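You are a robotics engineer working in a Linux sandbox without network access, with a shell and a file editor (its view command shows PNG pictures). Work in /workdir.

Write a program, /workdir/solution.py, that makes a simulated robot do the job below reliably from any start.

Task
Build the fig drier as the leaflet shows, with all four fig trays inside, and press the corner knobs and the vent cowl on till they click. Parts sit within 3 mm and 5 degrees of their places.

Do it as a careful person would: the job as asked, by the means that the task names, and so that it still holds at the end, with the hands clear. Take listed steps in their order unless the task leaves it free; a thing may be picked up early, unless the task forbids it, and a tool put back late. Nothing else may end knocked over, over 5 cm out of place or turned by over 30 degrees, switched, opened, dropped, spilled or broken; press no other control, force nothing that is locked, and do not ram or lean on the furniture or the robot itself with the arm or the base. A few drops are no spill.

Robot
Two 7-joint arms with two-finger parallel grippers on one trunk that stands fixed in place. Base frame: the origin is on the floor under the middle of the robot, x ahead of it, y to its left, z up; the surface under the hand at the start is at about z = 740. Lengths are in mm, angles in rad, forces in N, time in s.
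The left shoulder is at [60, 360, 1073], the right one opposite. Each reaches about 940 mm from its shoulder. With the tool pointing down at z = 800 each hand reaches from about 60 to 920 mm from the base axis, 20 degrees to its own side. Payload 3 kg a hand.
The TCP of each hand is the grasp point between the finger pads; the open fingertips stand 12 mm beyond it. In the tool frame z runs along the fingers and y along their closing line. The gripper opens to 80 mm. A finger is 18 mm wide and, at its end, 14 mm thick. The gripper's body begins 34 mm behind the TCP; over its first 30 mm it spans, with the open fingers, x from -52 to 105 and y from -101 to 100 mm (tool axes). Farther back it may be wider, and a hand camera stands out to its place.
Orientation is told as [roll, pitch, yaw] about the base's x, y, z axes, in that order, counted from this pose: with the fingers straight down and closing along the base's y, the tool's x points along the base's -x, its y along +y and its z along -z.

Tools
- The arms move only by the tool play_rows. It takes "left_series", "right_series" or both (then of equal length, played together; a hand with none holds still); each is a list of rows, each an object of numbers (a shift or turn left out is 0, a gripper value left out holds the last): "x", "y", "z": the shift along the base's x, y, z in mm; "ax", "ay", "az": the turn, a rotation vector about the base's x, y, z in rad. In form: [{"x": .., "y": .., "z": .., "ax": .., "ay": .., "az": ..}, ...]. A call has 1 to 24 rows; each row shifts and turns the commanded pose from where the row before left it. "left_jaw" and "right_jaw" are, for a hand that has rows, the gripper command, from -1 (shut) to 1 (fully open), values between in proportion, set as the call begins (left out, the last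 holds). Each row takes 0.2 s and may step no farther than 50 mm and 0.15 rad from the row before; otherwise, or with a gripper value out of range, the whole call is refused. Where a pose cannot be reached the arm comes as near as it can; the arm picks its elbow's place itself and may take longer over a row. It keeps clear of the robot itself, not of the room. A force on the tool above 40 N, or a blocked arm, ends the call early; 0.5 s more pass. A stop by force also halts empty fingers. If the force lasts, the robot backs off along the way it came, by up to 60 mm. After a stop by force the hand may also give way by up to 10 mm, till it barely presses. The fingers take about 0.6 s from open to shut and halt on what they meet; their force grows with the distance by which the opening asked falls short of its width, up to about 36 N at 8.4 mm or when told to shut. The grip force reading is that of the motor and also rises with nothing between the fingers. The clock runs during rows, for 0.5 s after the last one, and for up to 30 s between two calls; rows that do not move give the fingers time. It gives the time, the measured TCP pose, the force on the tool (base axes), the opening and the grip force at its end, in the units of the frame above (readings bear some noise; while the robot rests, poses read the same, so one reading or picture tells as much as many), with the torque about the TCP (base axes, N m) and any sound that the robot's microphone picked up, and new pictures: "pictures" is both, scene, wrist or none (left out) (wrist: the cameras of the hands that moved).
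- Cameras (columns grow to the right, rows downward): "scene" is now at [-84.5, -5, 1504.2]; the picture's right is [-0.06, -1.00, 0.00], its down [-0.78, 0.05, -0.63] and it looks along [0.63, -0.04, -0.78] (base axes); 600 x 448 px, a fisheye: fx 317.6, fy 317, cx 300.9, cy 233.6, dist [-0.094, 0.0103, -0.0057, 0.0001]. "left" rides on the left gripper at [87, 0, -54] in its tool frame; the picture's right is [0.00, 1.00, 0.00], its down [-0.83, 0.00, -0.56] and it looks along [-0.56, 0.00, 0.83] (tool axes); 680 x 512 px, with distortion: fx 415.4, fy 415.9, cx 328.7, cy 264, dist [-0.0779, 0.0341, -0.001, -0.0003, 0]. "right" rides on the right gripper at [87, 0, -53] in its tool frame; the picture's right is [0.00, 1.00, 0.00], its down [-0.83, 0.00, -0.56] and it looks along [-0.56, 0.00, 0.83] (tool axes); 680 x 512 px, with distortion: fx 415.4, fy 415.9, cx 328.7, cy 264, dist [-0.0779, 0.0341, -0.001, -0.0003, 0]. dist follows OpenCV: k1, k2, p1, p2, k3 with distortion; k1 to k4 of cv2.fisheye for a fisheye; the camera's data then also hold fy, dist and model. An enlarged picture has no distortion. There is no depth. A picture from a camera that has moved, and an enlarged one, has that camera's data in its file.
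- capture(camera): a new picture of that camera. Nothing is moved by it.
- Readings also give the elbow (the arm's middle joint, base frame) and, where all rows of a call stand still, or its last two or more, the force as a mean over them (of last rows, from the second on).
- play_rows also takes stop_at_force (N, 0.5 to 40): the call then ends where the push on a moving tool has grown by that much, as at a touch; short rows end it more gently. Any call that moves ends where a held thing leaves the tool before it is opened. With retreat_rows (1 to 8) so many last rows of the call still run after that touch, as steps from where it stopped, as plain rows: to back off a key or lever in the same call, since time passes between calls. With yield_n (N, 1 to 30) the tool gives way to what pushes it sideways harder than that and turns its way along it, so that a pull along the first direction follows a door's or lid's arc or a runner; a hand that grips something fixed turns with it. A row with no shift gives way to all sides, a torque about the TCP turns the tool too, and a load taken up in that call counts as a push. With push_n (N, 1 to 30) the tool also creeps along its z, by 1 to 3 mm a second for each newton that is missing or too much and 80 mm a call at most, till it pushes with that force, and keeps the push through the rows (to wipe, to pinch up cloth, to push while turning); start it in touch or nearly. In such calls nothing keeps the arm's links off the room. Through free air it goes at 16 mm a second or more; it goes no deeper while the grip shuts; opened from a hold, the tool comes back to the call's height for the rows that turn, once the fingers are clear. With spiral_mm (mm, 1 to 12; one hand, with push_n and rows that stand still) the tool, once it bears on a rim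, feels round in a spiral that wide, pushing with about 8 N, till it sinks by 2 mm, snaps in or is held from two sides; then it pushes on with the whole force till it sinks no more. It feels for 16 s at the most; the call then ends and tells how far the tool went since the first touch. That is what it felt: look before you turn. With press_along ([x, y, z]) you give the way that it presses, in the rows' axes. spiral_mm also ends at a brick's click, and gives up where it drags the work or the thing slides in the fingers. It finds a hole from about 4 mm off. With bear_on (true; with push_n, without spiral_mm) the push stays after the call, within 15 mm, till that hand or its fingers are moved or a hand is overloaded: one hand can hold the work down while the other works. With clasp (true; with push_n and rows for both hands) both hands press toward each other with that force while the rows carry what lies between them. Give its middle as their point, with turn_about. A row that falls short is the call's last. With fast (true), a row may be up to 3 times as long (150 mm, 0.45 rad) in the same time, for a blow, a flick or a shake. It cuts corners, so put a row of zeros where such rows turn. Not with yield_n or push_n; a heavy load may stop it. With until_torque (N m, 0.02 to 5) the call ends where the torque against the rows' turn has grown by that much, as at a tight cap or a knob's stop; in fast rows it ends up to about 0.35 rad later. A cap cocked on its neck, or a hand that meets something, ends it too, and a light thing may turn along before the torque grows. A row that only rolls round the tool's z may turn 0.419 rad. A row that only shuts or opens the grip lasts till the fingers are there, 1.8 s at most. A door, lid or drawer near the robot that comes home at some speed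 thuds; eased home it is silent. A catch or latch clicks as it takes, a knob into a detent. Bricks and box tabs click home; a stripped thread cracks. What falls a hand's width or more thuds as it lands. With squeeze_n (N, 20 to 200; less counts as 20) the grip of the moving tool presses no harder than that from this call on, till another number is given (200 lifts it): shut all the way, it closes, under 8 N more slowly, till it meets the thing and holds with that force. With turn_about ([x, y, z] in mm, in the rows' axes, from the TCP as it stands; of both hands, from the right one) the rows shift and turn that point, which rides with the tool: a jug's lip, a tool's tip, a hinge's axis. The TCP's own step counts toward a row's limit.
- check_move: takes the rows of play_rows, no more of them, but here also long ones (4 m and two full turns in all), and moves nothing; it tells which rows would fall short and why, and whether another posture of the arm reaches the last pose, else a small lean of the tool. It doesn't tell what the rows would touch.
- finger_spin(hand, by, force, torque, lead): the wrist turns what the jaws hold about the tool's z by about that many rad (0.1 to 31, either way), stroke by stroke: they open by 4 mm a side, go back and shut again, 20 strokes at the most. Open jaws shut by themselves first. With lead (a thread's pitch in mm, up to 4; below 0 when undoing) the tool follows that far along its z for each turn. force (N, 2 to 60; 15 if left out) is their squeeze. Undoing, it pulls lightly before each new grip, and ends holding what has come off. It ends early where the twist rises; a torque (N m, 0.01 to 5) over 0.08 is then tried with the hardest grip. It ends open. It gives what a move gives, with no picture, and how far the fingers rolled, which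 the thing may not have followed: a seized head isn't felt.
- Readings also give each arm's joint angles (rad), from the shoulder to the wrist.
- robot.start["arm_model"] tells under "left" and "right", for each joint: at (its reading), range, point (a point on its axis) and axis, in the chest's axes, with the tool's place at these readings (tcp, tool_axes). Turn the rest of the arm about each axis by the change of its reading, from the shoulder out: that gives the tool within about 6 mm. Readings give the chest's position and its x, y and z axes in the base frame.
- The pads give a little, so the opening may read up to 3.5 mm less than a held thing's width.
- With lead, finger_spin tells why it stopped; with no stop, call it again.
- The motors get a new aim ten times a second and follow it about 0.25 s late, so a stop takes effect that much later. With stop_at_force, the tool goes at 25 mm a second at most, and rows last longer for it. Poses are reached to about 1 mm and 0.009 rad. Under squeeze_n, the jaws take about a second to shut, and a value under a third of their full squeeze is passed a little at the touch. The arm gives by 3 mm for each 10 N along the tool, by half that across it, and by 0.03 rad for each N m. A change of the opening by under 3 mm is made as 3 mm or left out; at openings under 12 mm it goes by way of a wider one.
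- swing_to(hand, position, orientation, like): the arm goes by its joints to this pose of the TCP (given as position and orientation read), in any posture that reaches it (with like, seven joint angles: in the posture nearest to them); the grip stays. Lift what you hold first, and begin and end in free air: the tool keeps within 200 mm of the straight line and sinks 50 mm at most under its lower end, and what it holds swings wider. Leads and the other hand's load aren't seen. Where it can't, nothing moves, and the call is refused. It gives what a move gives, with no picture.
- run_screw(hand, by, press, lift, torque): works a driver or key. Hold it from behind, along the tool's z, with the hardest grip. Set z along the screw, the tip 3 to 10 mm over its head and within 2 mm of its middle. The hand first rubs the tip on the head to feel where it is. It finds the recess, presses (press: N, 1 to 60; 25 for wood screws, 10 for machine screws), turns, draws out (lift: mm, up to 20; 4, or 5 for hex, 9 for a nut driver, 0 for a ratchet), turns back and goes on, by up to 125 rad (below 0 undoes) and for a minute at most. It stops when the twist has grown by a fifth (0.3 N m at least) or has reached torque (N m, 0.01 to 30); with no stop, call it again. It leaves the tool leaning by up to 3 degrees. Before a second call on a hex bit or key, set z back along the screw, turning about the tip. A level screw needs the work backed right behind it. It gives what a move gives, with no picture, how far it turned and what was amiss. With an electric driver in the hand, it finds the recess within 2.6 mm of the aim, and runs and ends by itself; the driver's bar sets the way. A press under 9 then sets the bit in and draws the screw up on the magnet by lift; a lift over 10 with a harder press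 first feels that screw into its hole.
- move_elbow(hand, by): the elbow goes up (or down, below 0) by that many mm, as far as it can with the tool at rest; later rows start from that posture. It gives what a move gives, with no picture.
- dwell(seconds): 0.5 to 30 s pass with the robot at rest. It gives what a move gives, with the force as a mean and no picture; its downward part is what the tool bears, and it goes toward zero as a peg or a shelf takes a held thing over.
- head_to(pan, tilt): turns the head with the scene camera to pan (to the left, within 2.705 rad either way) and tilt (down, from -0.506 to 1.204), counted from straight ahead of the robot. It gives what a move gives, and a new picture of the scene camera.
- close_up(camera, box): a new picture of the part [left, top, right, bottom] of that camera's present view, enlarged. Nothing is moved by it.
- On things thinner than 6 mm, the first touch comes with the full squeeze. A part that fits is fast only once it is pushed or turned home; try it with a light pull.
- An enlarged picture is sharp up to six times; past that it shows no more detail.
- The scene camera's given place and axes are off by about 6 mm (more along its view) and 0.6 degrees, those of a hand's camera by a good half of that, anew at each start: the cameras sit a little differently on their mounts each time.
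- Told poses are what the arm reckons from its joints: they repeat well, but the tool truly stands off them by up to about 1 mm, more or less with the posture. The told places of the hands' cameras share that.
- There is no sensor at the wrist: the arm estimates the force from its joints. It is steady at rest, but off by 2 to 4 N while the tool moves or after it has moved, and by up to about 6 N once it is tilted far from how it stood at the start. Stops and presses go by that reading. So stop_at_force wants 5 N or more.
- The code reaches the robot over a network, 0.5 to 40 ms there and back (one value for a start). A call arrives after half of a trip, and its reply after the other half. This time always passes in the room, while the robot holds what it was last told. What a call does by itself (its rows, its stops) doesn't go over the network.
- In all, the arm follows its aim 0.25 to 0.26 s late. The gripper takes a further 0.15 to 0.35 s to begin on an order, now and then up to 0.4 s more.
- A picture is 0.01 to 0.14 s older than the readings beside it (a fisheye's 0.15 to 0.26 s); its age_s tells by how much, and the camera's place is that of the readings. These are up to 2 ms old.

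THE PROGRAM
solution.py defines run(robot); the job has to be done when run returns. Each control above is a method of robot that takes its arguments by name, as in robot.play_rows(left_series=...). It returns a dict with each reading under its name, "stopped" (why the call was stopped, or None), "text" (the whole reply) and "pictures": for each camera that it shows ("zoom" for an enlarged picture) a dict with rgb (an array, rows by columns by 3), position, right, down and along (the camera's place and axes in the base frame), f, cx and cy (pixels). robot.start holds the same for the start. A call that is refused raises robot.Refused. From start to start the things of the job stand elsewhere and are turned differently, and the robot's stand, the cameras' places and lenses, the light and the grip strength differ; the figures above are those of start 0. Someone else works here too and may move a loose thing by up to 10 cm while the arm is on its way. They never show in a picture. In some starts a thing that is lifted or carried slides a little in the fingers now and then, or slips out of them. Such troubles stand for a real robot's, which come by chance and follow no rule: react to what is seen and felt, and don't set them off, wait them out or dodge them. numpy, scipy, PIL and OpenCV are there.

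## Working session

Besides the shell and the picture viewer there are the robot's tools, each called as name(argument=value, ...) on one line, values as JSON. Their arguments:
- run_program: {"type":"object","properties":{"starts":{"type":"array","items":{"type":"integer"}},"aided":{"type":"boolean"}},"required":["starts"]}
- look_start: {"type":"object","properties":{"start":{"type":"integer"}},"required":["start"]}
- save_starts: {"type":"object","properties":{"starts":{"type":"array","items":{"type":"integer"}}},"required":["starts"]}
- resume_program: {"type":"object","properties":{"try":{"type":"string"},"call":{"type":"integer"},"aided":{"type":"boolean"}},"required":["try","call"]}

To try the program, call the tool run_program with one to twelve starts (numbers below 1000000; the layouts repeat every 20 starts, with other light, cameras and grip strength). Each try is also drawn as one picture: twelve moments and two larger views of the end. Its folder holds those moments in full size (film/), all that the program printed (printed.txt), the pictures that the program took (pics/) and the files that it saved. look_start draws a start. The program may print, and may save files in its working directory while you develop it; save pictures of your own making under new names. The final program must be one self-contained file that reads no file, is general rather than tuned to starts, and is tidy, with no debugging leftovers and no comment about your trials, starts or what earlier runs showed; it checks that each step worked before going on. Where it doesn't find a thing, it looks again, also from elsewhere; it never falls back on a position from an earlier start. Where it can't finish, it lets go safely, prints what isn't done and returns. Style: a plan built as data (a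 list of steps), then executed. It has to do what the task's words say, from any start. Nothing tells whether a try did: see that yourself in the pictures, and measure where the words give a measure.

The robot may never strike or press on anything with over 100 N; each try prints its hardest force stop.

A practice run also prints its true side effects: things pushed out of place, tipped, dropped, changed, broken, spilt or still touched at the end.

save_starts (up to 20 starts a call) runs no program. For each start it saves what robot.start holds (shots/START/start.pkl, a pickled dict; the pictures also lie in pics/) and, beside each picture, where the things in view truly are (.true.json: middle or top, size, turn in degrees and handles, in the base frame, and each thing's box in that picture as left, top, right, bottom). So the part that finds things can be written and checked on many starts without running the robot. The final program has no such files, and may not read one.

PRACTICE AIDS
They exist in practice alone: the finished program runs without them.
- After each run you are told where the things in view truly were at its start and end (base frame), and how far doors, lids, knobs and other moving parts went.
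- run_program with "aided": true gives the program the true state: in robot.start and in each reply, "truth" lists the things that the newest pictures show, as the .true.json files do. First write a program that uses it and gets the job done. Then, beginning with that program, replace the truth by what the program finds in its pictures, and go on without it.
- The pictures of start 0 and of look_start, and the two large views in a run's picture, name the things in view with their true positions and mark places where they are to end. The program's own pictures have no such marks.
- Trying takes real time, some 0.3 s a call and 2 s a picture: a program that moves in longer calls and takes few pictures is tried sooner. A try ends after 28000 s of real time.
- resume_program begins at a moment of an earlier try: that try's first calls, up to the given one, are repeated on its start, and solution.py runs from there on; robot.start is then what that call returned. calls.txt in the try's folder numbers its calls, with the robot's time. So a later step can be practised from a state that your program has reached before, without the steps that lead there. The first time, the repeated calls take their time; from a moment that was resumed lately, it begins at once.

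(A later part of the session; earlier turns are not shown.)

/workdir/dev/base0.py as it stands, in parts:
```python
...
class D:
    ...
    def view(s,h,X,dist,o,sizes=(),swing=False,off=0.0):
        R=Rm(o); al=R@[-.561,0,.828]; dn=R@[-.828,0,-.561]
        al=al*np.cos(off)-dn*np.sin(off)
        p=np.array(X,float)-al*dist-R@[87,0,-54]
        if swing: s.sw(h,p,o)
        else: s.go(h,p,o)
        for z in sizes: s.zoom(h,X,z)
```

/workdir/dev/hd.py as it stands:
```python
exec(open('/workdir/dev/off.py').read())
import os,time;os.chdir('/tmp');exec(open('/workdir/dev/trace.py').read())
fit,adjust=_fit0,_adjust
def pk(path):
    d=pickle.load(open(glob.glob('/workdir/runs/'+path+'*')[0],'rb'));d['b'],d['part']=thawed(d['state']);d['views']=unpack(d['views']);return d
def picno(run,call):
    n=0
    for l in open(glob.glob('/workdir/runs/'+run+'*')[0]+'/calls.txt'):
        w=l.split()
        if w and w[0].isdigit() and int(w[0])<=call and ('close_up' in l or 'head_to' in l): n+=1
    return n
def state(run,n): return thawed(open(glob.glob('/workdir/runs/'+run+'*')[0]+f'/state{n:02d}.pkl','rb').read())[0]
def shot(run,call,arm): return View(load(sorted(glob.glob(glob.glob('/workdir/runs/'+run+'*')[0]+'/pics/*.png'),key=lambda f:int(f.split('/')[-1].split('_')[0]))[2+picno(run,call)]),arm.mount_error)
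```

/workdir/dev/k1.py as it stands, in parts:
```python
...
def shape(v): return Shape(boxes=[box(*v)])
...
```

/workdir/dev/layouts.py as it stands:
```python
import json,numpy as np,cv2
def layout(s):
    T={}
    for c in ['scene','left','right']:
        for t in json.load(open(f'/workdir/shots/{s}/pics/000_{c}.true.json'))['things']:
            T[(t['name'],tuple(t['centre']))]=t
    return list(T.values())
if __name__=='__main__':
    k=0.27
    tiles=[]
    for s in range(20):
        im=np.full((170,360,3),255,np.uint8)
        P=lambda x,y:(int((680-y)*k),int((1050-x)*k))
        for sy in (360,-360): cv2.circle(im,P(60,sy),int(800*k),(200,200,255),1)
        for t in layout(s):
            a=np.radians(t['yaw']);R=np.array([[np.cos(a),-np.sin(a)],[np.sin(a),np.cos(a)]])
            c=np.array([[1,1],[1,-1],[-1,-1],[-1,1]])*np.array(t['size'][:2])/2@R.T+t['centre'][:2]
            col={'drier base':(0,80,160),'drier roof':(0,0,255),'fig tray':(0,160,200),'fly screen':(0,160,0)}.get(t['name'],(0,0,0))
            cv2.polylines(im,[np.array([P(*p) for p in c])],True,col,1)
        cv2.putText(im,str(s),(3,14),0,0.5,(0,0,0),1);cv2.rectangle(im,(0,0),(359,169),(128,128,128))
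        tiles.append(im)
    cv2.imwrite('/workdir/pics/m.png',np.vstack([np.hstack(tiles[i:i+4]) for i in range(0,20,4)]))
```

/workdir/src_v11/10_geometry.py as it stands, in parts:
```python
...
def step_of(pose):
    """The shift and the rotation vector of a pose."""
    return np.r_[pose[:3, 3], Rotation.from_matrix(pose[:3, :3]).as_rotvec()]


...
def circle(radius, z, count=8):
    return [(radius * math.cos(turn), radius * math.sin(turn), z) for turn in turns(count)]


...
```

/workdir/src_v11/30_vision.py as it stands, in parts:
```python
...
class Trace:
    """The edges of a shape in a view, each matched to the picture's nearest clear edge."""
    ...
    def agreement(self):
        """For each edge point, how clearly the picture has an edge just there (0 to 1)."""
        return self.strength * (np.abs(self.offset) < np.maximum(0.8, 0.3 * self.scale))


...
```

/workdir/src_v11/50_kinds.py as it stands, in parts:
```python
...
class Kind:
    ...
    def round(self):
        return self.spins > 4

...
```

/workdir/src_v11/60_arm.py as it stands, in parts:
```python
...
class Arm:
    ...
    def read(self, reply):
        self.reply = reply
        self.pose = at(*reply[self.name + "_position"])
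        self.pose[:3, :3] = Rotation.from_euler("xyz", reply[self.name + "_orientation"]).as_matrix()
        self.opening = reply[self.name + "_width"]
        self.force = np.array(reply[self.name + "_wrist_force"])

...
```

run_program(starts=[84,93,94,95,96,97,98,99,100,101,102,103], aided=true)

```text
start 84: the program ran to its end; ended at 761 s after 547 calls; force stops 0; side effects: none; picture: runs/058_start84/film.png
truly, at the start (base frame, mm): drier base middle [813.0, -26.0, 749.0], turned -87.0 degrees; side frame middle [835.0, -236.0, 835.0], turned 90.0 degrees; side frame middle [835.0, -384.0, 835.0], turned -90.0 degrees; fly screen middle [835.0, -280.0, 815.0], turned 0.0 degrees; fly screen middle [835.0, -330.0, 815.0], turned 0.0 degrees; fig tray middle [656.0, 210.0, 749.0], turned 3.0 degrees; fig tray middle [614.0, 392.0, 749.0], turned 163.0 degrees; fig tray middle [836.0, 195.0, 749.0], turned 25.0 degrees; fig tray middle [829.0, 401.0, 749.0], turned 58.0 degrees; drier roof middle [616.0, -285.0, 752.0], turned -89.0 degrees; corner knob middle [887.0, -523.0, 750.0], turned -66.0 degrees; corner knob middle [673.0, -149.0, 750.0], turned 38.0 degrees; corner knob middle [746.0, -478.0, 750.0], turned -140.0 degrees; corner knob middle [731.0, -583.0, 750.0], turned 13.0 degrees; vent cowl middle [601.0, -443.0, 758.0], turned 9.0 degrees; leaflet middle [1079.0, 246.0, 873.0], turned -91.0 degrees
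truly, at the end (base frame, mm): drier base middle [674.0, -43.0, 749.0], turned -89.0 degrees; side frame middle [673.0, 34.0, 831.0], turned 91.0 degrees; side frame middle [676.0, -120.0, 831.0], turned -88.0 degrees; fly screen middle [607.0, -44.0, 828.0], turned 91.0 degrees; fig tray middle [675.0, -43.0, 847.0], turned 91.0 degrees; fig tray middle [676.0, -42.0, 783.0], turned 91.0 degrees; fig tray middle [675.0, -42.0, 815.0], turned 91.0 degrees; fig tray middle [675.0, -44.0, 879.0], turned 91.0 degrees; drier roof middle [675.0, -42.0, 912.0], turned -89.0 degrees; corner knob middle [605.0, 39.0, 918.0], turned -25.0 degrees; corner knob middle [741.0, 42.0, 918.0], turned -92.0 degrees; corner knob middle [609.0, -128.0, 918.0], turned 48.0 degrees; vent cowl middle [675.0, -42.0, 932.0], turned 42.0 degrees
built

start 93: the program ran to its end; ended at 915 s after 588 calls; force stops 0; side effects: none; picture: runs/058_start93/film.png
truly, at the start (base frame, mm): drier base middle [767.0, 49.0, 749.0], turned -86.0 degrees; side frame middle [835.0, -136.0, 835.0], turned 90.0 degrees; side frame middle [835.0, -284.0, 835.0], turned -90.0 degrees; fly screen middle [835.0, -180.0, 815.0], turned 0.0 degrees; fly screen middle [835.0, -230.0, 815.0], turned 0.0 degrees; fig tray middle [605.0, 268.0, 749.0], turned -80.0 degrees; fig tray middle [589.0, 481.0, 749.0], turned 91.0 degrees; fig tray middle [790.0, 266.0, 749.0], turned -83.0 degrees; fig tray middle [778.0, 494.0, 749.0], turned -59.0 degrees; drier roof middle [636.0, -235.0, 752.0], turned -91.0 degrees; corner knob middle [773.0, -377.0, 750.0], turned 41.0 degrees; corner knob middle [627.0, -5.0, 750.0], turned -96.0 degrees; corner knob middle [713.0, -489.0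, 750.0], turned 144.0 degrees; corner knob middle [615.0, -486.0, 750.0], turned 115.0 degrees; vent cowl middle [652.0, -390.0, 758.0], turned -135.0 degrees
truly, at the end (base frame, mm): drier base middle [633.0, 31.0, 749.0], turned -87.0 degrees; side frame middle [629.0, 108.0, 831.0], turned 93.0 degrees; side frame middle [638.0, -47.0, 831.0], turned -87.0 degrees; fly screen middle [566.0, 27.0, 828.0], turned 93.0 degrees; fig tray middle [634.0, 31.0, 783.0], turned -87.0 degrees; fig tray middle [634.0, 30.0, 847.0], turned -87.0 degrees; fig tray middle [633.0, 31.0, 815.0], turned -87.0 degrees; fig tray middle [634.0, 32.0, 879.0], turned -87.0 degrees; drier roof middle [634.0, 31.0, 912.0], turned -87.0 degrees; corner knob middle [697.0, 119.0, 918.0], turned 83.0 degrees; corner knob middle [561.0, 111.0, 918.0], turned -77.0 degrees; corner knob middle [570.0, -57.0, 918.0], turned 147.0 degrees; vent cowl middle [634.0, 31.0, 932.0], turned -104.0 degrees
slide fig tray 4 in: the fig tray slipped out of the fingers
built

start 94: the program ran to its end; ended at 739 s after 533 calls; force stops 0; side effects: none; picture: runs/058_start94/film.png
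truly, at the start (base frame, mm): drier base middle [777.0, 44.0, 749.0], turned 179.0 degrees; side frame middle [835.0, -136.0, 835.0], turned 90.0 degrees; side frame middle [835.0, -284.0, 835.0], turned -90.0 degrees; fly screen middle [835.0, -180.0, 815.0], turned 0.0 degrees; fly screen middle [835.0, -230.0, 815.0], turned 0.0 degrees; fig tray middle [590.0, 239.0, 749.0], turned 86.0 degrees; fig tray middle [623.0, 463.0, 749.0], turned 151.0 degrees; fig tray middle [819.0, 270.0, 749.0], turned -108.0 degrees; fig tray middle [828.0, 492.0, 749.0], turned -7.0 degrees; drier roof middle [642.0, -221.0, 752.0], turned -92.0 degrees; corner knob middle [763.0, -375.0, 750.0], turned 179.0 degrees; corner knob middle [643.0, -398.0, 750.0], turned -42.0 degrees; corner knob middle [713.0, -402.0, 750.0], turned 68.0 degrees; corner knob middle [559.0, -449.0, 750.0], turned 137.0 degrees; vent cowl middle [844.0, -387.0, 758.0], turned 98.0 degrees
truly, at the end (base frame, mm): drier base middle [651.0, 7.0, 749.0], turned -180.0 degrees; side frame middle [573.0, 7.0, 831.0], turned -180.0 degrees; side frame middle [728.0, 8.0, 831.0], turned 0.0 degrees; fly screen middle [651.0, 75.0, 828.0], turned 0.0 degrees; fly screen middle [651.0, -59.0, 828.0], turned 1.0 degrees; fig tray middle [652.0, 7.0, 783.0], turned -180.0 degrees; fig tray middle [650.0, 8.0, 847.0], turned 180.0 degrees; fig tray middle [650.0, 8.0, 815.0], turned -180.0 degrees; fig tray middle [649.0, 8.0, 879.0], turned 180.0 degrees; drier roof middle [651.0, 8.0, 912.0], turned 1.0 degrees; corner knob middle [734.0, 76.0, 918.0], turned -157.0 degrees; corner knob middle [735.0, -60.0, 918.0], turned -13.0 degrees; corner knob middle [567.0, 75.0, 918.0], turned 110.0 degrees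; corner knob middle [567.0, -61.0, 918.0], turned 172.0 degrees; vent cowl middle [651.0, 8.0, 932.0], turned 136.0 degrees
built

start 95: the program ran to its end; ended at 1008 s after 636 calls; force stops 0; side effects: none; picture: runs/058_start95/film.png
truly, at the start (base frame, mm): drier base middle [771.0, 49.0, 749.0], turned -89.0 degrees; side frame middle [835.0, -136.0, 835.0], turned 90.0 degrees; side frame middle [835.0, -284.0, 835.0], turned -90.0 degrees; fly screen middle [835.0, -180.0, 815.0], turned 0.0 degrees; fly screen middle [835.0, -230.0, 815.0], turned 0.0 degrees; fig tray middle [627.0, 307.0, 749.0], turned -60.0 degrees; fig tray middle [626.0, 550.0, 749.0], turned -49.0 degrees; fig tray middle [861.0, 266.0, 749.0], turned -89.0 degrees; fig tray middle [856.0, 447.0, 749.0], turned -71.0 degrees; drier roof middle [621.0, -200.0, 752.0], turned -94.0 degrees; corner knob middle [636.0, -7.0, 750.0], turned -165.0 degrees; corner knob middle [709.0, -492.0, 750.0], turned 155.0 degrees; corner knob middle [590.0, -466.0, 750.0], turned -45.0 degrees; corner knob middle [636.0, -358.0, 750.0], turned -101.0 degrees; vent cowl middle [657.0, -426.0, 758.0], turned 33.0 degrees
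truly, at the end (base frame, mm): drier base middle [627.0, 32.0, 749.0], turned -92.0 degrees; side frame middle [629.0, 110.0, 831.0], turned 88.0 degrees; side frame middle [624.0, -45.0, 831.0], turned -92.0 degrees; fly screen middle [560.0, 35.0, 828.0], turned 88.0 degrees; fly screen middle [694.0, 31.0, 828.0], turned 88.0 degrees; fig tray middle [628.0, 33.0, 783.0], turned -92.0 degrees; fig tray middle [628.0, 32.0, 879.0], turned -92.0 degrees; fig tray middle [627.0, 32.0, 815.0], turned -92.0 degrees; fig tray middle [628.0, 33.0, 847.0], turned -92.0 degrees; drier roof middle [626.0, 33.0, 912.0], turned -92.0 degrees; corner knob middle [561.0, 118.0, 918.0], turned -167.0 degrees; corner knob middle [692.0, -53.0, 918.0], turned -160.0 degrees; corner knob middle [556.0, -49.0, 918.0], turned -10.0 degrees; corner knob middle [697.0, 114.0, 918.0], turned -60.0 degrees; vent cowl middle [626.0, 33.0, 932.0], turned 134.0 degrees
press the vent cowl on till it clicks: the vent cowl slipped out of the fingers
built

start 96: the program did not end by itself; ended at 529 s after 351 calls; force stops 0; side effects: none; picture: runs/058_start96/film.png
truly, at the start (base frame, mm): drier base middle [698.0, 100.0, 749.0], turned -175.0 degrees; side frame middle [835.0, -86.0, 835.0], turned 90.0 degrees; side frame middle [835.0, -234.0, 835.0], turned -90.0 degrees; fly screen middle [835.0, -130.0, 815.0], turned 0.0 degrees; fly screen middle [835.0, -180.0, 815.0], turned 0.0 degrees; fig tray middle [616.0, 337.0, 749.0], turned 165.0 degrees; fig tray middle [609.0, 509.0, 749.0], turned -100.0 degrees; fig tray middle [806.0, 343.0, 749.0], turned -110.0 degrees; fig tray middle [782.0, 579.0, 749.0], turned 177.0 degrees; drier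 roof middle [640.0, -144.0, 752.0], turned -79.0 degrees; corner knob middle [662.0, -367.0, 750.0], turned -12.0 degrees; corner knob middle [534.0, 6.0, 750.0], turned 135.0 degrees; corner knob middle [585.0, -303.0, 750.0], turned -148.0 degrees; vent cowl middle [761.0, -342.0, 758.0], turned 51.0 degrees
truly, at the end (base frame, mm): drier base middle [627.0, 71.0, 749.0], turned -175.0 degrees; side frame middle [550.0, 64.0, 831.0], turned -175.0 degrees; side frame middle [704.0, 78.0, 831.0], turned 5.0 degrees; fly screen middle [835.0, -130.0, 815.0], turned 0.0 degrees; fly screen middle [632.0, 4.0, 828.0], turned 5.0 degrees; fig tray middle [629.0, 70.0, 783.0], turned -175.0 degrees; fig tray middle [628.0, 71.0, 847.0], turned -175.0 degrees; fig tray middle [627.0, 71.0, 815.0], turned -175.0 degrees; fig tray middle [618.0, 253.0, 749.0], turned -175.0 degrees; drier roof middle [640.0, -144.0, 752.0], turned -79.0 degrees; corner knob middle [682.0, -295.0, 750.0], turned 104.0 degrees; corner knob middle [585.0, -303.0, 750.0], turned -148.0 degrees; vent cowl middle [761.0, -342.0, 758.0], turned 51.0 degrees; leaflet middle [1074.0, 374.0, 873.0], turned -82.0 degrees
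slide fig tray 4 in: the fig tray slipped out of the fingers

start 97: the program ran to its end; ended at 1028 s after 663 calls; force stops 0; side effects: none; picture: runs/058_start97/film.png
truly, at the start (base frame, mm): drier base middle [814.0, 107.0, 749.0], turned -91.0 degrees; side frame middle [835.0, -86.0, 835.0], turned 90.0 degrees; side frame middle [835.0, -234.0, 835.0], turned -90.0 degrees; fly screen middle [835.0, -130.0, 815.0], turned 0.0 degrees; fly screen middle [835.0, -180.0, 815.0], turned 0.0 degrees; fig tray middle [632.0, 161.0, 749.0], turned -1.0 degrees; fig tray middle [643.0, 590.0, 749.0], turned -71.0 degrees; fig tray middle [793.0, 316.0, 749.0], turned -76.0 degrees; fig tray middle [860.0, 502.0, 749.0], turned -70.0 degrees; drier roof middle [621.0, -128.0, 752.0], turned -83.0 degrees; corner knob middle [685.0, -480.0, 750.0], turned -1.0 degrees; corner knob middle [617.0, 56.0, 750.0], turned -88.0 degrees; corner knob middle [606.0, -345.0, 750.0], turned -26.0 degrees; corner knob middle [750.0, -368.0, 750.0], turned 55.0 degrees; vent cowl middle [662.0, -312.0, 758.0], turned 177.0 degrees
truly, at the end (base frame, mm): drier base middle [598.0, 108.0, 749.0], turned -93.0 degrees; side frame middle [602.0, 185.0, 831.0], turned 87.0 degrees; side frame middle [595.0, 30.0, 831.0], turned -92.0 degrees; fly screen middle [531.0, 111.0, 828.0], turned 87.0 degrees; fly screen middle [665.0, 105.0, 828.0], turned 87.0 degrees; fig tray middle [599.0, 107.0, 847.0], turned 87.0 degrees; fig tray middle [599.0, 109.0, 879.0], turned 87.0 degrees; fig tray middle [599.0, 109.0, 783.0], turned -93.0 degrees; fig tray middle [600.0, 108.0, 815.0], turned -93.0 degrees; drier roof middle [599.0, 108.0,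 912.0], turned -93.0 degrees; corner knob middle [534.0, 195.0, 918.0], turned -51.0 degrees; corner knob middle [670.0, 188.0, 918.0], turned 44.0 degrees; corner knob middle [526.0, 27.0, 918.0], turned 92.0 degrees; vent cowl middle [599.0, 108.0, 932.0], turned -149.0 degrees
slide fig tray 2 in: the fig tray slipped out of the fingers
press corner knob 2 on till it clicks: the corner knob slipped out of the fingers
built

start 98: the program ran to its end; ended at 863 s after 593 calls; force stops 0; side effects: none; picture: runs/058_start98/film.png
truly, at the start (base frame, mm): drier base middle [793.0, 50.0, 749.0], turned 180.0 degrees; side frame middle [835.0, -136.0, 835.0], turned 90.0 degrees; side frame middle [835.0, -284.0, 835.0], turned -90.0 degrees; fly screen middle [835.0, -180.0, 815.0], turned 0.0 degrees; fly screen middle [835.0, -230.0, 815.0], turned 0.0 degrees; fig tray middle [600.0, 162.0, 749.0], turned -93.0 degrees; fig tray middle [637.0, 476.0, 749.0], turned 56.0 degrees; fig tray middle [835.0, 301.0, 749.0], turned -107.0 degrees; fig tray middle [824.0, 532.0, 749.0], turned -78.0 degrees; drier roof middle [640.0, -178.0, 752.0], turned -94.0 degrees; corner knob middle [565.0, -454.0, 750.0], turned 121.0 degrees; corner knob middle [631.0, -364.0, 750.0], turned -103.0 degrees; corner knob middle [884.0, -407.0, 750.0], turned -34.0 degrees; corner knob middle [626.0, -312.0, 750.0], turned 180.0 degrees; vent cowl middle [669.0, -435.0, 758.0], turned 109.0 degrees
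truly, at the end (base frame, mm): drier base middle [649.0, 40.0, 749.0], turned -179.0 degrees; side frame middle [572.0, 39.0, 831.0], turned -180.0 degrees; side frame middle [726.0, 41.0, 831.0], turned 0.0 degrees; fly screen middle [649.0, 107.0, 828.0], turned 0.0 degrees; fly screen middle [650.0, -27.0, 828.0], turned 1.0 degrees; fig tray middle [650.0, 40.0, 783.0], turned 0.0 degrees; fig tray middle [650.0, 41.0, 847.0], turned 1.0 degrees; fig tray middle [650.0, 40.0, 815.0], turned -179.0 degrees; fig tray middle [650.0, 40.0, 879.0], turned -179.0 degrees; drier roof middle [650.0, 41.0, 912.0], turned 1.0 degrees; corner knob middle [566.0, 107.0, 918.0], turned 171.0 degrees; corner knob middle [733.0, -27.0, 918.0], turned -75.0 degrees; corner knob middle [567.0, -29.0, 918.0], turned 4.0 degrees; corner knob middle [732.0, 109.0, 918.0], turned -110.0 degrees; vent cowl middle [650.0, 41.0, 932.0], turned 139.0 degrees
clear a place to build at: the fig tray is not where it was
built

start 99: the program ran to its end; ended at 759 s after 565 calls; force stops 0; side effects: none; picture: runs/058_start99/film.png
truly, at the start (base frame, mm): drier base middle [669.0, -55.0, 749.0], turned -90.0 degrees; side frame middle [835.0, -236.0, 835.0], turned 90.0 degrees; side frame middle [835.0, -384.0, 835.0], turned -90.0 degrees; fly screen middle [835.0, -280.0, 815.0], turned 0.0 degrees; fly screen middle [835.0, -330.0, 815.0], turned 0.0 degrees; fig tray middle [645.0, 181.0, 749.0], turned -96.0 degrees; fig tray middle [625.0, 429.0, 749.0], turned 104.0 degrees; fig tray middle [841.0, 173.0, 749.0], turned -94.0 degrees; fig tray middle [868.0, 393.0, 749.0], turned -4.0 degrees; drier roof middle [634.0, -285.0, 752.0],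 turned -90.0 degrees; corner knob middle [597.0, -424.0, 750.0], turned 50.0 degrees; corner knob middle [522.0, -330.0, 750.0], turned -130.0 degrees; corner knob middle [718.0, -451.0, 750.0], turned -47.0 degrees; corner knob middle [657.0, -603.0, 750.0], turned 142.0 degrees; vent cowl middle [749.0, -552.0, 758.0], turned 58.0 degrees
truly, at the end (base frame, mm): drier base middle [673.0, -55.0, 749.0], turned -91.0 degrees; side frame middle [675.0, 22.0, 831.0], turned 89.0 degrees; side frame middle [671.0, -132.0, 831.0], turned -91.0 degrees; fly screen middle [739.0, -56.0, 828.0], turned 89.0 degrees; fly screen middle [605.0, -53.0, 828.0], turned 89.0 degrees; fig tray middle [674.0, -55.0, 815.0], turned -91.0 degrees; fig tray middle [673.0, -57.0, 847.0], turned 89.0 degrees; fig tray middle [673.0, -54.0, 783.0], turned -91.0 degrees; fig tray middle [673.0, -57.0, 879.0], turned -91.0 degrees; drier roof middle [674.0, -55.0, 912.0], turned -91.0 degrees; corner knob middle [743.0, 27.0, 918.0], turned 78.0 degrees; corner knob middle [607.0, 30.0, 918.0], turned -104.0 degrees; corner knob middle [603.0, -137.0, 918.0], turned -21.0 degrees; vent cowl middle [674.0, -56.0, 932.0], turned 107.0 degrees
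slide fig tray 1 in: the fig tray is not where it was
built

start 100: the program ran to its end; ended at 808 s after 599 calls; force stops 0; side effects: none; picture: runs/058_start100/film.png
truly, at the start (base frame, mm): drier base middle [759.0, -65.0, 749.0], turned 7.0 degrees; side frame middle [835.0, -236.0, 835.0], turned 90.0 degrees; side frame middle [835.0, -384.0, 835.0], turned -90.0 degrees; fly screen middle [835.0, -280.0, 815.0], turned 0.0 degrees; fly screen middle [835.0, -330.0, 815.0], turned 0.0 degrees; fig tray middle [616.0, 154.0, 749.0], turned -85.0 degrees; fig tray middle [615.0, 377.0, 749.0], turned 173.0 degrees; fig tray middle [798.0, 152.0, 749.0], turned 106.0 degrees; fig tray middle [828.0, 343.0, 749.0], turned -160.0 degrees; drier roof middle [623.0, -284.0, 752.0], turned -89.0 degrees; corner knob middle [552.0, -106.0, 750.0], turned -34.0 degrees; corner knob middle [921.0, -467.0, 750.0], turned 43.0 degrees; corner knob middle [580.0, -500.0, 750.0], turned 2.0 degrees; corner knob middle [827.0, -459.0, 750.0], turned 3.0 degrees; vent cowl middle [624.0, -561.0, 758.0], turned 54.0 degrees
truly, at the end (base frame, mm): drier base middle [667.0, -66.0, 749.0], turned 7.0 degrees; side frame middle [591.0, -75.0, 831.0], turned -173.0 degrees; side frame middle [744.0, -57.0, 831.0], turned 7.0 degrees; fly screen middle [675.0, -132.0, 828.0], turned 7.0 degrees; fly screen middle [659.0, 1.0, 828.0], turned 7.0 degrees; fig tray middle [668.0, -67.0, 783.0], turned 7.0 degrees; fig tray middle [668.0, -66.0, 815.0], turned -173.0 degrees; fig tray middle [667.0, -66.0, 879.0], turned 7.0 degrees; fig tray middle [668.0, -65.0, 847.0], turned -172.0 degrees; drier roof middle [667.0, -67.0, 912.0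], turned 7.0 degrees; corner knob middle [742.0, 12.0, 918.0], turned -33.0 degrees; corner knob middle [593.0, -144.0, 918.0], turned 53.0 degrees; corner knob middle [758.0, -123.0, 918.0], turned 47.0 degrees; corner knob middle [576.0, -9.0, 918.0], turned 82.0 degrees; vent cowl middle [667.0, -67.0, 932.0], turned 100.0 degrees
slide fig tray 3 in: the fig tray is not where it was
built

start 101: the program ran to its end; ended at 940 s after 621 calls; force stops 0; side effects: none; picture: runs/058_start101/film.png
truly, at the start (base frame, mm): drier base middle [789.0, -79.0, 749.0], turned 0.0 degrees; side frame middle [835.0, -236.0, 835.0], turned 90.0 degrees; side frame middle [835.0, -384.0, 835.0], turned -90.0 degrees; fly screen middle [835.0, -280.0, 815.0], turned 0.0 degrees; fly screen middle [835.0, -330.0, 815.0], turned 0.0 degrees; fig tray middle [590.0, 69.0, 749.0], turned 94.0 degrees; fig tray middle [630.0, 380.0, 749.0], turned -122.0 degrees; fig tray middle [811.0, 141.0, 749.0], turned 10.0 degrees; fig tray middle [862.0, 328.0, 749.0], turned -92.0 degrees; drier roof middle [630.0, -297.0, 752.0], turned -94.0 degrees; corner knob middle [567.0, -616.0, 750.0], turned 24.0 degrees; corner knob middle [564.0, -451.0, 750.0], turned 67.0 degrees; corner knob middle [747.0, -469.0, 750.0], turned 98.0 degrees; corner knob middle [698.0, -445.0, 750.0], turned 11.0 degrees; vent cowl middle [661.0, -514.0, 758.0], turned 132.0 degrees
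truly, at the end (base frame, mm): drier base middle [670.0, -77.0, 749.0], turned 1.0 degrees; side frame middle [593.0, -78.0, 831.0], turned -179.0 degrees; side frame middle [747.0, -75.0, 831.0], turned 1.0 degrees; fly screen middle [672.0, -143.0, 828.0], turned 1.0 degrees; fly screen middle [669.0, -9.0, 828.0], turned 1.0 degrees; fig tray middle [670.0, -76.0, 783.0], turned 2.0 degrees; fig tray middle [670.0, -76.0, 847.0], turned -179.0 degrees; fig tray middle [670.0, -76.0, 815.0], turned 1.0 degrees; fig tray middle [670.0, -76.0, 879.0], turned -179.0 degrees; drier roof middle [670.0, -76.0, 912.0], turned 1.0 degrees; corner knob middle [588.0, -146.0, 918.0], turned 69.0 degrees; corner knob middle [755.0, -143.0, 918.0], turned 89.0 degrees; corner knob middle [585.0, -10.0, 918.0], turned 143.0 degrees; corner knob middle [752.0, -7.0, 918.0], turned 57.0 degrees; vent cowl middle [670.0, -76.0, 932.0], turned -180.0 degrees
slide the back screen down: the fly screen slipped out of the fingers
built

start 102: the program ran to its end; ended at 902 s after 610 calls; force stops 0; side effects: none; picture: runs/058_start102/film.png
truly, at the start (base frame, mm): drier base middle [748.0, -75.0, 749.0], turned 2.0 degrees; side frame middle [835.0, -236.0, 835.0], turned 90.0 degrees; side frame middle [835.0, -384.0, 835.0], turned -90.0 degrees; fly screen middle [835.0, -280.0, 815.0], turned 0.0 degrees; fly screen middle [835.0, -330.0, 815.0], turned 0.0 degrees; fig tray middle [606.0, 149.0, 749.0], turned 96.0 degrees; fig tray middle [649.0, 458.0, 749.0], turned 0.0 degrees; fig tray middle [834.0, 125.0, 749.0], turned -86.0 degrees; fig tray middle [824.0, 348.0, 749.0], turned 23.0 degrees; drier roof middle [641.0, -288.0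, 752.0], turned -89.0 degrees; corner knob middle [564.0, -513.0, 750.0], turned -105.0 degrees; corner knob middle [523.0, -193.0, 750.0], turned -57.0 degrees; corner knob middle [799.0, -498.0, 750.0], turned 96.0 degrees; corner knob middle [556.0, -430.0, 750.0], turned 45.0 degrees; vent cowl middle [800.0, -574.0, 758.0], turned -63.0 degrees; leaflet middle [1053.0, 189.0, 873.0], turned -84.0 degrees
truly, at the end (base frame, mm): drier base middle [696.0, -75.0, 749.0], turned 2.0 degrees; side frame middle [619.0, -78.0, 831.0], turned -178.0 degrees; side frame middle [774.0, -72.0, 831.0], turned 2.0 degrees; fly screen middle [699.0, -142.0, 828.0], turned 2.0 degrees; fly screen middle [694.0, -7.0, 828.0], turned 2.0 degrees; fig tray middle [697.0, -75.0, 783.0], turned -178.0 degrees; fig tray middle [695.0, -75.0, 847.0], turned 2.0 degrees; fig tray middle [697.0, -74.0, 879.0], turned -178.0 degrees; fig tray middle [696.0, -74.0, 815.0], turned 2.0 degrees; drier roof middle [696.0, -74.0, 912.0], turned 2.0 degrees; corner knob middle [615.0, -146.0, 918.0], turned -66.0 degrees; corner knob middle [778.0, -3.0, 918.0], turned -37.0 degrees; corner knob middle [610.0, -10.0, 918.0], turned 142.0 degrees; vent cowl middle [696.0, -74.0, 932.0], turned -27.0 degrees
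press corner knob 4 on till it clicks: the corner knob slipped out of the fingers
press corner knob 4 on till it clicks: the corner knob is not where it was
built

start 103: the program ran to its end; ended at 1143 s after 669 calls; force stops 0; side effects: none; picture: runs/058_start103/film.png
truly, at the start (base frame, mm): drier base middle [716.0, -26.0, 749.0], turned 179.0 degrees; side frame middle [835.0, -186.0, 835.0], turned 90.0 degrees; side frame middle [835.0, -334.0, 835.0], turned -90.0 degrees; fly screen middle [835.0, -230.0, 815.0], turned 0.0 degrees; fly screen middle [835.0, -280.0, 815.0], turned 0.0 degrees; fig tray middle [636.0, 225.0, 749.0], turned -14.0 degrees; fig tray middle [634.0, 460.0, 749.0], turned -5.0 degrees; fig tray middle [827.0, 243.0, 749.0], turned 134.0 degrees; fig tray middle [823.0, 440.0, 749.0], turned 22.0 degrees; drier roof middle [634.0, -235.0, 752.0], turned -90.0 degrees; corner knob middle [552.0, -378.0, 750.0], turned -145.0 degrees; corner knob middle [741.0, -146.0, 750.0], turned 92.0 degrees; corner knob middle [524.0, -274.0, 750.0], turned 78.0 degrees; corner knob middle [728.0, -485.0, 750.0], turned -159.0 degrees; vent cowl middle [647.0, -441.0, 758.0], turned -91.0 degrees
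truly, at the end (base frame, mm): drier base middle [658.0, -25.0, 749.0], turned 179.0 degrees; side frame middle [581.0, -24.0, 831.0], turned 179.0 degrees; side frame middle [736.0, -26.0, 831.0], turned -1.0 degrees; fly screen middle [660.0, 42.0, 828.0], turned -1.0 degrees; fig tray middle [658.0, -25.0, 783.0], turned -1.0 degrees; fig tray middle [658.0, -24.0, 847.0], turned -1.0 degrees; fig tray middle [660.0, -25.0, 879.0], turned 179.0 degrees; fig tray middle [659.0, -25.0, 815.0], turned -1.0 degrees; drier roof middle [659.0, -24.0, 912.0], turned -1.0 degrees; corner knob middle [576.0, 44.0, 918.0], turned -101.0 degrees; corner knob middle [741.0, -94.0, 918.0], turned -11.0 degrees; corner knob middle [743.0, 42.0, 918.0], turned 100.0 degrees; corner knob middle [574.0, -92.0, 918.0], turned -115.0 degrees; vent cowl middle [659.0, -24.0, 932.0], turned -61.0 degrees
slide fig tray 4 in: the fig tray is not where it was
press corner knob 1 on till it clicks: the corner knob is not where it was
built
```

```bash
cd /workdir; tail -8 runs/058_start96/log.txt | cut -c1-220; grep ===== runs/058_start96/log.txt | tail -1; tail -3 runs/058_start96/calls.txt; cat runs/058_start96/printed.txt; ls -t runs/058_start96 | head -5; cat /tmp/k1.txt /tmp/k2.txt | cut -c1-220; for s in 84 93 94 95 97 98 99 100 101 102 103; do grep "=====" runs/058_start$s/log.txt | tail -1 | cut -c1-100; done
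```

```text
340 cross<withdraw r t512.4 12 [-187.8 -301.5  150.3] -> [465.2, -180.1, 1211.6] [-0.005, -0.452, 1.002] F [-0.1, -0.5, 0.5] w 79.9  
341 cross<travel l t516.7 19 [  67.5 -181.7 -151.4] -> [537.6, 140.5, 1060.9] [0.007, -0.195, 0.949] F [-0.5, -1.4, 1.9] w 79.7  
342 move_elbow l t518.6 [537.6, 139.3, 1060.9] [94.1, 289.9, 1390.1] [-0.705, -0.168, 1.159, 2.187, -0.049, 0.993, 1.424] 
344 cross<travel l t521.1 10 [-52.3 105.4  -0.3] -> [485.0, 244.6, 1061.4] [-0.002, -0.199, 0.0] F [1.2, -0.8, 0.3] w 79.7  
346 cross<travel l t523.7 10 [ 55.  102.8  -0.8] -> [539.8, 347.5, 1060.3] [0.002, -0.206, -0.948] F [0.3, -2.0, 0.6] w 79.7  
348 cross<travel l t526.2 10 [115.6  15.1   0.3] -> [655.1, 363.3, 1060.6] [-0.002, -0.195, -1.906] F [-1.7, 0.8, -1.0] w 79.7  
350 cross<travel l t528.5 9 [ 77.8 -79.7  -0. ] -> [732.6, 283.3, 1061.0] [0.004, -0.199, -2.793] F [-0.6, 1.7, 0.2] w 79.7  
351   views recover 7 from call 331 [612.5 242.8 788.9]
316 ===== 13 slide fig tray 4 in 752s 389MB
349 526.2 s close_up
350 528.5 s play_rows
351 528.5 s close_up
slide fig tray 4 in: the fig tray slipped out of the fingers
film
pics
hunt0351.pkl
log.txt
lost0331.pkl
<string>:23: RuntimeWarning: Mean of empty slice.
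numpy/_core/_methods.py:144: RuntimeWarning: invalid value encountered in scalar divide
  ret = ret.dtype.type(ret / rcount)
numpy/_core/_methods.py:222: RuntimeWarning: Degrees of freedom <= 0 for slice
  ret = _var(a, axis=axis, dtype=dtype, out=out, ddof=ddof,
numpy/_core/_methods.py:180: RuntimeWarning: invalid value encountered in divide
  arrmean = um.true_divide(arrmean, div, out=arrmean,
numpy/_core/_methods.py:214: RuntimeWarning: invalid value encountered in scalar divide
  ret = ret.dtype.type(ret / rcount)
mean nan
sd nan
Traceback (most recent call last):
  File "/workdir/dev/kin.py", line 2, in <module>
    exec(open('/workdir/dev/map.py').read().split("\nif __name__")[0])
    ~~~~^^^^^^^^^^^^^^^^^^^^^^^^^^^^^^^^^^^^^^^^^^^^^^^^^^^^^^^^^^^^^^
  File "<string>", line 1, in <module>
  File "<string>", line 1, in <module>
  File "<string>", line 1, in <module>
  File "<string>", line 23, in <module>
numpy.exceptions.AxisError: axis 2 is out of bounds for array of dimension 1
<string>:23: RuntimeWarning: Mean of empty slice.
numpy/_core/_methods.py:144: RuntimeWarning: invalid value encountered in scalar divide
  ret = ret.dtype.type(ret / rcount)
numpy/_core/_methods.py:222: RuntimeWarning: Degrees of freedom <= 0 for slice
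  ret = _var(a, axis=axis, dtype=dtype, out=out, ddof=ddof,
numpy/_core/_methods.py:180: RuntimeWarning: invalid value encountered in divide
  arrmean = um.true_divide(arrmean, div, out=arrmean,
numpy/_core/_methods.py:214: RuntimeWarning: invalid value encountered in scalar divide
  ret = ret.dtype.type(ret / rcount)
mean nan
sd nan
Traceback (most recent call last):
  File "/workdir/dev/kin.py", line 2, in <module>
    exec(open('/workdir/dev/map.py').read().split("\nif __name__")[0])
    ~~~~^^^^^^^^^^^^^^^^^^^^^^^^^^^^^^^^^^^^^^^^^^^^^^^^^^^^^^^^^^^^^^
  File "<string>", line 1, in <module>
  File "<string>", line 1, in <module>
  File "<string>", line 1, in <module>
  File "<string>", line 23, in <module>
numpy.exceptions.AxisError: axis 2 is out of bounds for array of dimension 1
545 ===== 21 take the hands clear 1365s 433MB
586 ===== 21 take the hands clear 1656s 427MB
530 ===== 21 take the hands clear 1312s 380MB
633 ===== 21 take the hands clear 1747s 533MB
661 ===== 21 take the hands clear 1755s 537MB
591 ===== 21 take the hands clear 1507s 409MB
563 ===== 21 take the hands clear 1423s 434MB
597 ===== 21 take the hands clear 1462s 434MB
618 ===== 21 take the hands clear 1647s 438MB
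608 ===== 21 take the hands clear 1520s 444MB
667 ===== 21 take the hands clear 1886s 540MB
```

```bash
cd /workdir && cat dev/n1.py dev/n2.py | cut -c1-260 | head -60; sed -n 13,40p dev/hd.py | cut -c1-250; grep -n "overlay(\|save(" dev/i[0-9].py dev/e[12].py dev/h[23].py | cut -c1-220 | head
```

```text
exec(open('/workdir/dev/off.py').read())
import sys; sys.path.insert(0,'/workdir/dev')
from layouts import layout
import pickle,time
class R: pass
def world(s):
    r=R(); r.start=pickle.load(open(f'/workdir/shots/{s}/start.pkl','rb')); r.check_move=lambda **k:{'text':''}
    b=Builder(r); K={k.name:k for k in LARGE+SMALL}
    L=layout(s)
    for t in L:
        if t['name'] in K:
            pose=at(*t['centre'][:2],740,np.radians(t['yaw']))
            if K[t['name']] is BASES and pose[1,1]<pose[0,1]: pose=pose@at(yaw=math.pi)
            b.parts.append(Part(K[t['name']],pose))
    return b,L
if __name__=='__main__':
    b,L=world(0)
    for t in L: print(t['name'],t['centre'],t['yaw'],t['size'])
exec(open('/workdir/dev/n1.py').read().split("if __name__")[0])
def full(s):
    b,L=world(s)
    sc=[t for t in L if t['name']=='fly screen']; fr=[t for t in L if t['name']=='side frame']
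    c=np.mean([t['centre'][:2] for t in sc],0)
    d=np.subtract(sc[0]['centre'][:2],sc[1]['centre'][:2]); yaw=math.atan2(d[1],d[0])
    cands=[at(*c,740,yaw+t) for t in (0,math.pi)]
    def err(p): return sum(min(np.linalg.norm(moved(p@s_,(6.5,0,0))[:2]-t['centre'][:2]) for t in fr) for s_ in FRAMES_IN_RACK)
    pose=min(cands,key=err); rack=Part(RACKS,pose); b.parts.append(rack)
    b.parts+=[Part(FRAMES,pose@s_,rack,s_) for s_ in FRAMES_IN_RACK]+[Part(SCREENS,pose@s_,rack,s_) for s_ in SCREENS_IN_RACK]
    P=b.obstacles(); b.known_area=np.array([P[:,:2].min(0),P[:,:2].max(0)])
    return b
if __name__=='__main__':
  for s in range(20):
    b=full(s); t=time.time()
    print(s,'base',six(b.base.pose)[[0,1,5]],len(b.parts),end=' | ')
    try:
        stops,hin=b.choose_site()
    except Setback as e: print(e); continue
    print('stops',[tuple(np.round(p[:2,3]-b.base.pose[:2,3])) for p in stops],[h.kind.name for h in hin],end=' | ')
    h=b.best_hold(FRAMES,{p:p.pose for p in b.all_of(FRAMES)},NEAR_SEAT)
    if h is None: print('NO HOLD'); continue
    print('hold',h.arm.name,FRAMES.grips.index(h.grip),'tilt %.2f'%tilt_of(h.grip.pose),'slack %.0f'%h.arm.slack(h.hand), 'seat slack %.0f'%h.arm.slack(b.base.pose@NEAR_SEAT@at(z=17)@h.grip.pose),'%.1fs'%(time.time()-t))
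def shot(run,call,arm): return View(load(sorted(glob.glob(glob.glob('/workdir/runs/'+run+'*')[0]+'/pics/*.png'),key=lambda f:int(f.split('/')[-1].split('_')[0]))[2+picno(run,call)]),arm.mount_error)
dev/i3.py:7:save([overlay(v,[(SCREEN,pose,bl)]) for v in d['views']],cols=3,sc=0.7)
dev/i5.py:12:    ims+=[overlay(v,[(SCREEN,pose,bl)]) for v in d['views']]
dev/i5.py:13:save(ims[:3],cols=3,sc=0.9)
dev/h2.py:12:    ims=[overlay(v,[(FRAME,true)]) for v in d['views']]
dev/h2.py:14:    save(ims,cols=4,sc=.55)
```

```bash
cd /workdir && cat > dev/off.py <<'E'
import glob,json,pickle,sys,time
exec(''.join(open(f).read() for f in sorted(glob.glob('/workdir/src/*.py'))))
np.set_printoptions(precision=2,suppress=True,linewidth=200)
def six(T):
    s=step_of(T); return np.r_[s[:3],np.degrees(s[3:])]
def overlay(view,items):
    im=np.ascontiguousarray(np.asarray(view.picture['rgb'],np.uint8)[...,::-1])
    for it in items:
        t=Trace(view,it[0],it[1],it[2] if len(it)>2 else (),0.6)
        for p,a in zip(t.pixels,t.agreement()): cv2.circle(im,tuple(np.round(p*8).astype(int)),7,(0,255,0) if a>.3 else (255,0,255),-1,cv2.LINE_AA,3)
    return im
def save(ims,cols=3,sc=1.0,name='/workdir/pics/m.png'):
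    h,w=max(i.shape[0] for i in ims),max(i.shape[1] for i in ims); out=np.zeros((h*-(-len(ims)//cols),w*cols,3),np.uint8)
    for k,i in enumerate(ims): out[k//cols*h:k//cols*h+i.shape[0],k%cols*w:k%cols*w+i.shape[1]]=i
    cv2.imwrite(name,cv2.resize(out,None,fx=sc,fy=sc,interpolation=cv2.INTER_AREA))
E
(timeout 900 python3 dev/kin.py 100:124 0.4 > /tmp/k1.txt 2>&1 &); sed -n '1,/^def adjust/p' src/30_vision.py; head -30 src/10_geometry.py
```

```text
# ---------------------------------------------------------------- pictures


class View:
    """A picture with its camera; mount_error corrects the camera's told pose, hands are (shape, pose) in its way."""

    def __init__(self, picture, mount_error=IDENTITY, hands=()):
        self.picture, self.hands, self.told = picture, list(hands), np.eye(4)
        axes = np.column_stack([picture[name] for name in ("right", "down", "along")])
        self.told[:3, :3] = Rotation.from_matrix(axes).as_matrix()
        self.told[:3, 3] = picture["position"]
        self.pose = self.told @ mount_error
        self.focal = np.array([picture["f"], picture.get("fy", picture["f"])], float)
        self.centre = np.array([picture["cx"], picture["cy"]], float)
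        self.lens = picture.get("model")
        self.distortion = picture.get("dist")
        self.image = cv2.GaussianBlur(np.asarray(picture["rgb"], np.float32), (0, 0), 0.7)
        self.root = np.sqrt(self.image)
        self.size = np.array(self.image.shape[1::-1])
        self.blurred = {}

    @cached_property
    def tones(self):
        return tones(self.image)

    def edges(self, blur):
        """For eight directions, at half the size, how much an edge across that direction stands out nearby."""
        blur = max(1, round(blur / 2))
        if blur not in self.blurred:
            slopes = np.stack([cv2.Sobel(self.root, -1, *order, scale=0.25) for order in ((1, 0), (0, 1))], -1)
            maps = np.array([cv2.pyrDown(np.minimum(np.linalg.norm(slopes @ way, axis=2), 1))
                             for way in np.float32(circle(1, 0, 16))[:8, :2]])
            self.blurred[blur] = np.array([cv2.GaussianBlur(edge, (0, 0), blur - 0.5) - cv2.blur(edge, (6 * blur + 3,) * 2)
                                           for edge in maps - np.roll(maps, 4, 0)])
        return self.blurred[blur]

    def depth(self, blockers, points, margin):
        """The share of the way to each point after which one of the blockers or hands is met."""
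        ends = np.vstack([self.pose[:3, 3], points])
        nearest = np.full(len(points), np.inf)
        for shape, pose in (*self.hands, *blockers):
            local = moved(inverse(pose), ends)
            nearest = np.minimum(nearest, shape.depth(local[0], local[1:], margin))
        return nearest

    def pixels(self, points, pose=IDENTITY):
        """Where points, given in the frame of pose, show in the picture."""
        local = moved(inverse(self.pose) @ pose, points)
        flat = local[..., :2] / np.maximum(local[..., 2:], 1e-3)
        square = (flat ** 2).sum(-1, keepdims=True)
        if self.lens == "fisheye":
            radius = np.sqrt(square) + 1e-9
            angle = np.arctan(radius)
            flat = flat * angle * np.polyval([*self.distortion[::-1], 1], angle ** 2) / radius
        elif self.distortion is not None:
            k1, k2, p1, p2, k3 = self.distortion
            square = np.minimum(square, 2.0)
            x, y = np.clip(flat[..., :1], -2, 2), np.clip(flat[..., 1:], -2, 2)
            flat = flat * np.polyval([k3, k2, k1, 1], square) + np.concatenate(
                [2 * p1 * x * y + p2 * (square + 2 * x * x), p1 * (square + 2 * y * y) + 2 * p2 * x * y], -1)
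        return flat * self.focal + self.centre

    def inside(self, pixels, border=3):
        return ((pixels > border) & (pixels < self.size - 1 - border)).all(-1)

    def box_around(self, points):
        """The part of the picture that holds these points, as far as they are in it."""
        pixels = np.clip(self.pixels(points), 0, self.size - 1)
        half = np.clip(1.1 * (np.ptp(pixels, axis=0) / self.size).max(), 0.17, 1.0) * (self.size - 1) / 2
        middle = np.clip((pixels.min(0) + pixels.max(0)) / 2, half, self.size - 1 - half)
        return [int(value) for value in (*(middle - half + 0.5), *(middle + half + 0.5))]

    def tint(self, tone, points, pose):
        """How much the picture has this colour at points that are given in the frame of pose."""
        pixels = np.clip(self.pixels(points, pose), 0, self.size - 1).astype(int)
        return self.tones[tone][pixels[..., 1], pixels[..., 0]]

    def sample(self, pixels):
        pixels = np.clip(pixels, -1e4, 1e4).astype(np.float32)
        return cv2.remap(self.root, pixels[..., 0], pixels[..., 1], cv2.INTER_LINEAR, borderMode=cv2.BORDER_REPLICATE)


class Trace:
    """The edges of a shape in a view, each matched to the picture's nearest clear edge."""

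    def __init__(self, view, shape, pose, blockers, reach):
        points, ways = shape.edges(moved(inverse(pose), view.pose[:3, 3]))
        keep = view.inside(view.pixels(points, pose)) & (view.depth(blockers, moved(pose, points), 0.5 * reach) >= 1)
        points, ways = points[keep], ways[keep]
        self.view, self.points = view, points
        self.pixels = view.pixels(points, pose)
        along = view.pixels(points + 0.01 * ways, pose) - self.pixels
        along /= np.linalg.norm(along, axis=1, keepdims=True) + 1e-12
        self.across = np.c_[-along[:, 1], along[:, 0]]
        self.scale = view.focal[0] / np.maximum(moved(inverse(view.pose) @ pose, points)[:, 2], 1.0)
        self.reach = np.maximum(2.0, reach * self.scale)
        self.offset, self.strength = self.match(along) if len(points) else (np.zeros(0), np.zeros(0))

    def match(self, along):
        steps = np.arange(-2 * math.ceil(self.reach.max()) - 4, 2 * math.ceil(self.reach.max()) + 5) / 2
        line = self.pixels[:, None] + steps[None, :, None] * self.across[:, None]
        profile = sum(self.view.sample(line + side * along[:, None]) for side in (-2, 0, 2)) / 3
        slope = np.linalg.norm(profile[:, 4:] - profile[:, :-4], axis=2)
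        left, middle, right = slope[:, :-2], slope[:, 1:-1], slope[:, 2:]
        steps = steps[3:-3]
        share = steps / self.reach[:, None]
        merit = middle * (middle >= left) * (middle >= right) * (np.abs(share) <= 1) * np.exp(-share ** 2)
        best = (np.arange(len(merit)), merit.argmax(1))
        bend = np.minimum(left[best] - 2 * middle[best] + right[best], -1e-6)
        offset = steps[best[1]] + 0.25 * np.clip((left[best] - right[best]) / bend, -2, 2)
        return offset, np.minimum(middle[best] * (merit[best] > 0), 1.0)

    def shift(self, pose):
        """How far each edge point moves across its edge when the shape takes this pose."""
        return ((self.view.pixels(self.points, pose) - self.pixels) * self.across).sum(1)

    def agreement(self):
        """For each edge point, how clearly the picture has an edge just there (0 to 1)."""
        return self.strength * (np.abs(self.offset) < np.maximum(0.8, 0.3 * self.scale))


COARSE = (4.0, 3.0, 2.0, 1.5, 1.0, 0.6, 0.6)
FINE = (1.5, 1.0, 0.6, 0.6)


def agreement_of(traces):
    """The share of the traces' edges that the pictures bear out."""
    values = np.concatenate([trace.agreement() for trace in traces])
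    return float(values.mean()) if len(values) >= 8 else 0.0


def adjust(sights, place, spread, reaches=COARSE, start=None):
"""Builds the fig drier as its leaflet shows. Lengths are in mm, angles in rad."""
import itertools
import math
from dataclasses import dataclass, field
from functools import cached_property, lru_cache

import cv2
import numpy as np
from scipy import ndimage
from scipy.optimize import least_squares
from scipy.spatial.transform import Rotation

# ---------------------------------------------------------------- poses

IDENTITY = np.eye(4)
UP = np.array([0.0, 0.0, 1.0])
QUARTER = math.pi / 2


def motion(step):
    """The pose of a shift and a rotation vector."""
    result = np.eye(4)
    result[:3, :3] = Rotation.from_rotvec(step[3:6]).as_matrix()
    result[:3, 3] = step[:3]
    return result


def step_of(pose):
    """The shift and the rotation vector of a pose."""
    return np.r_[pose[:3, 3], Rotation.from_matrix(pose[:3, :3]).as_rotvec()]
```

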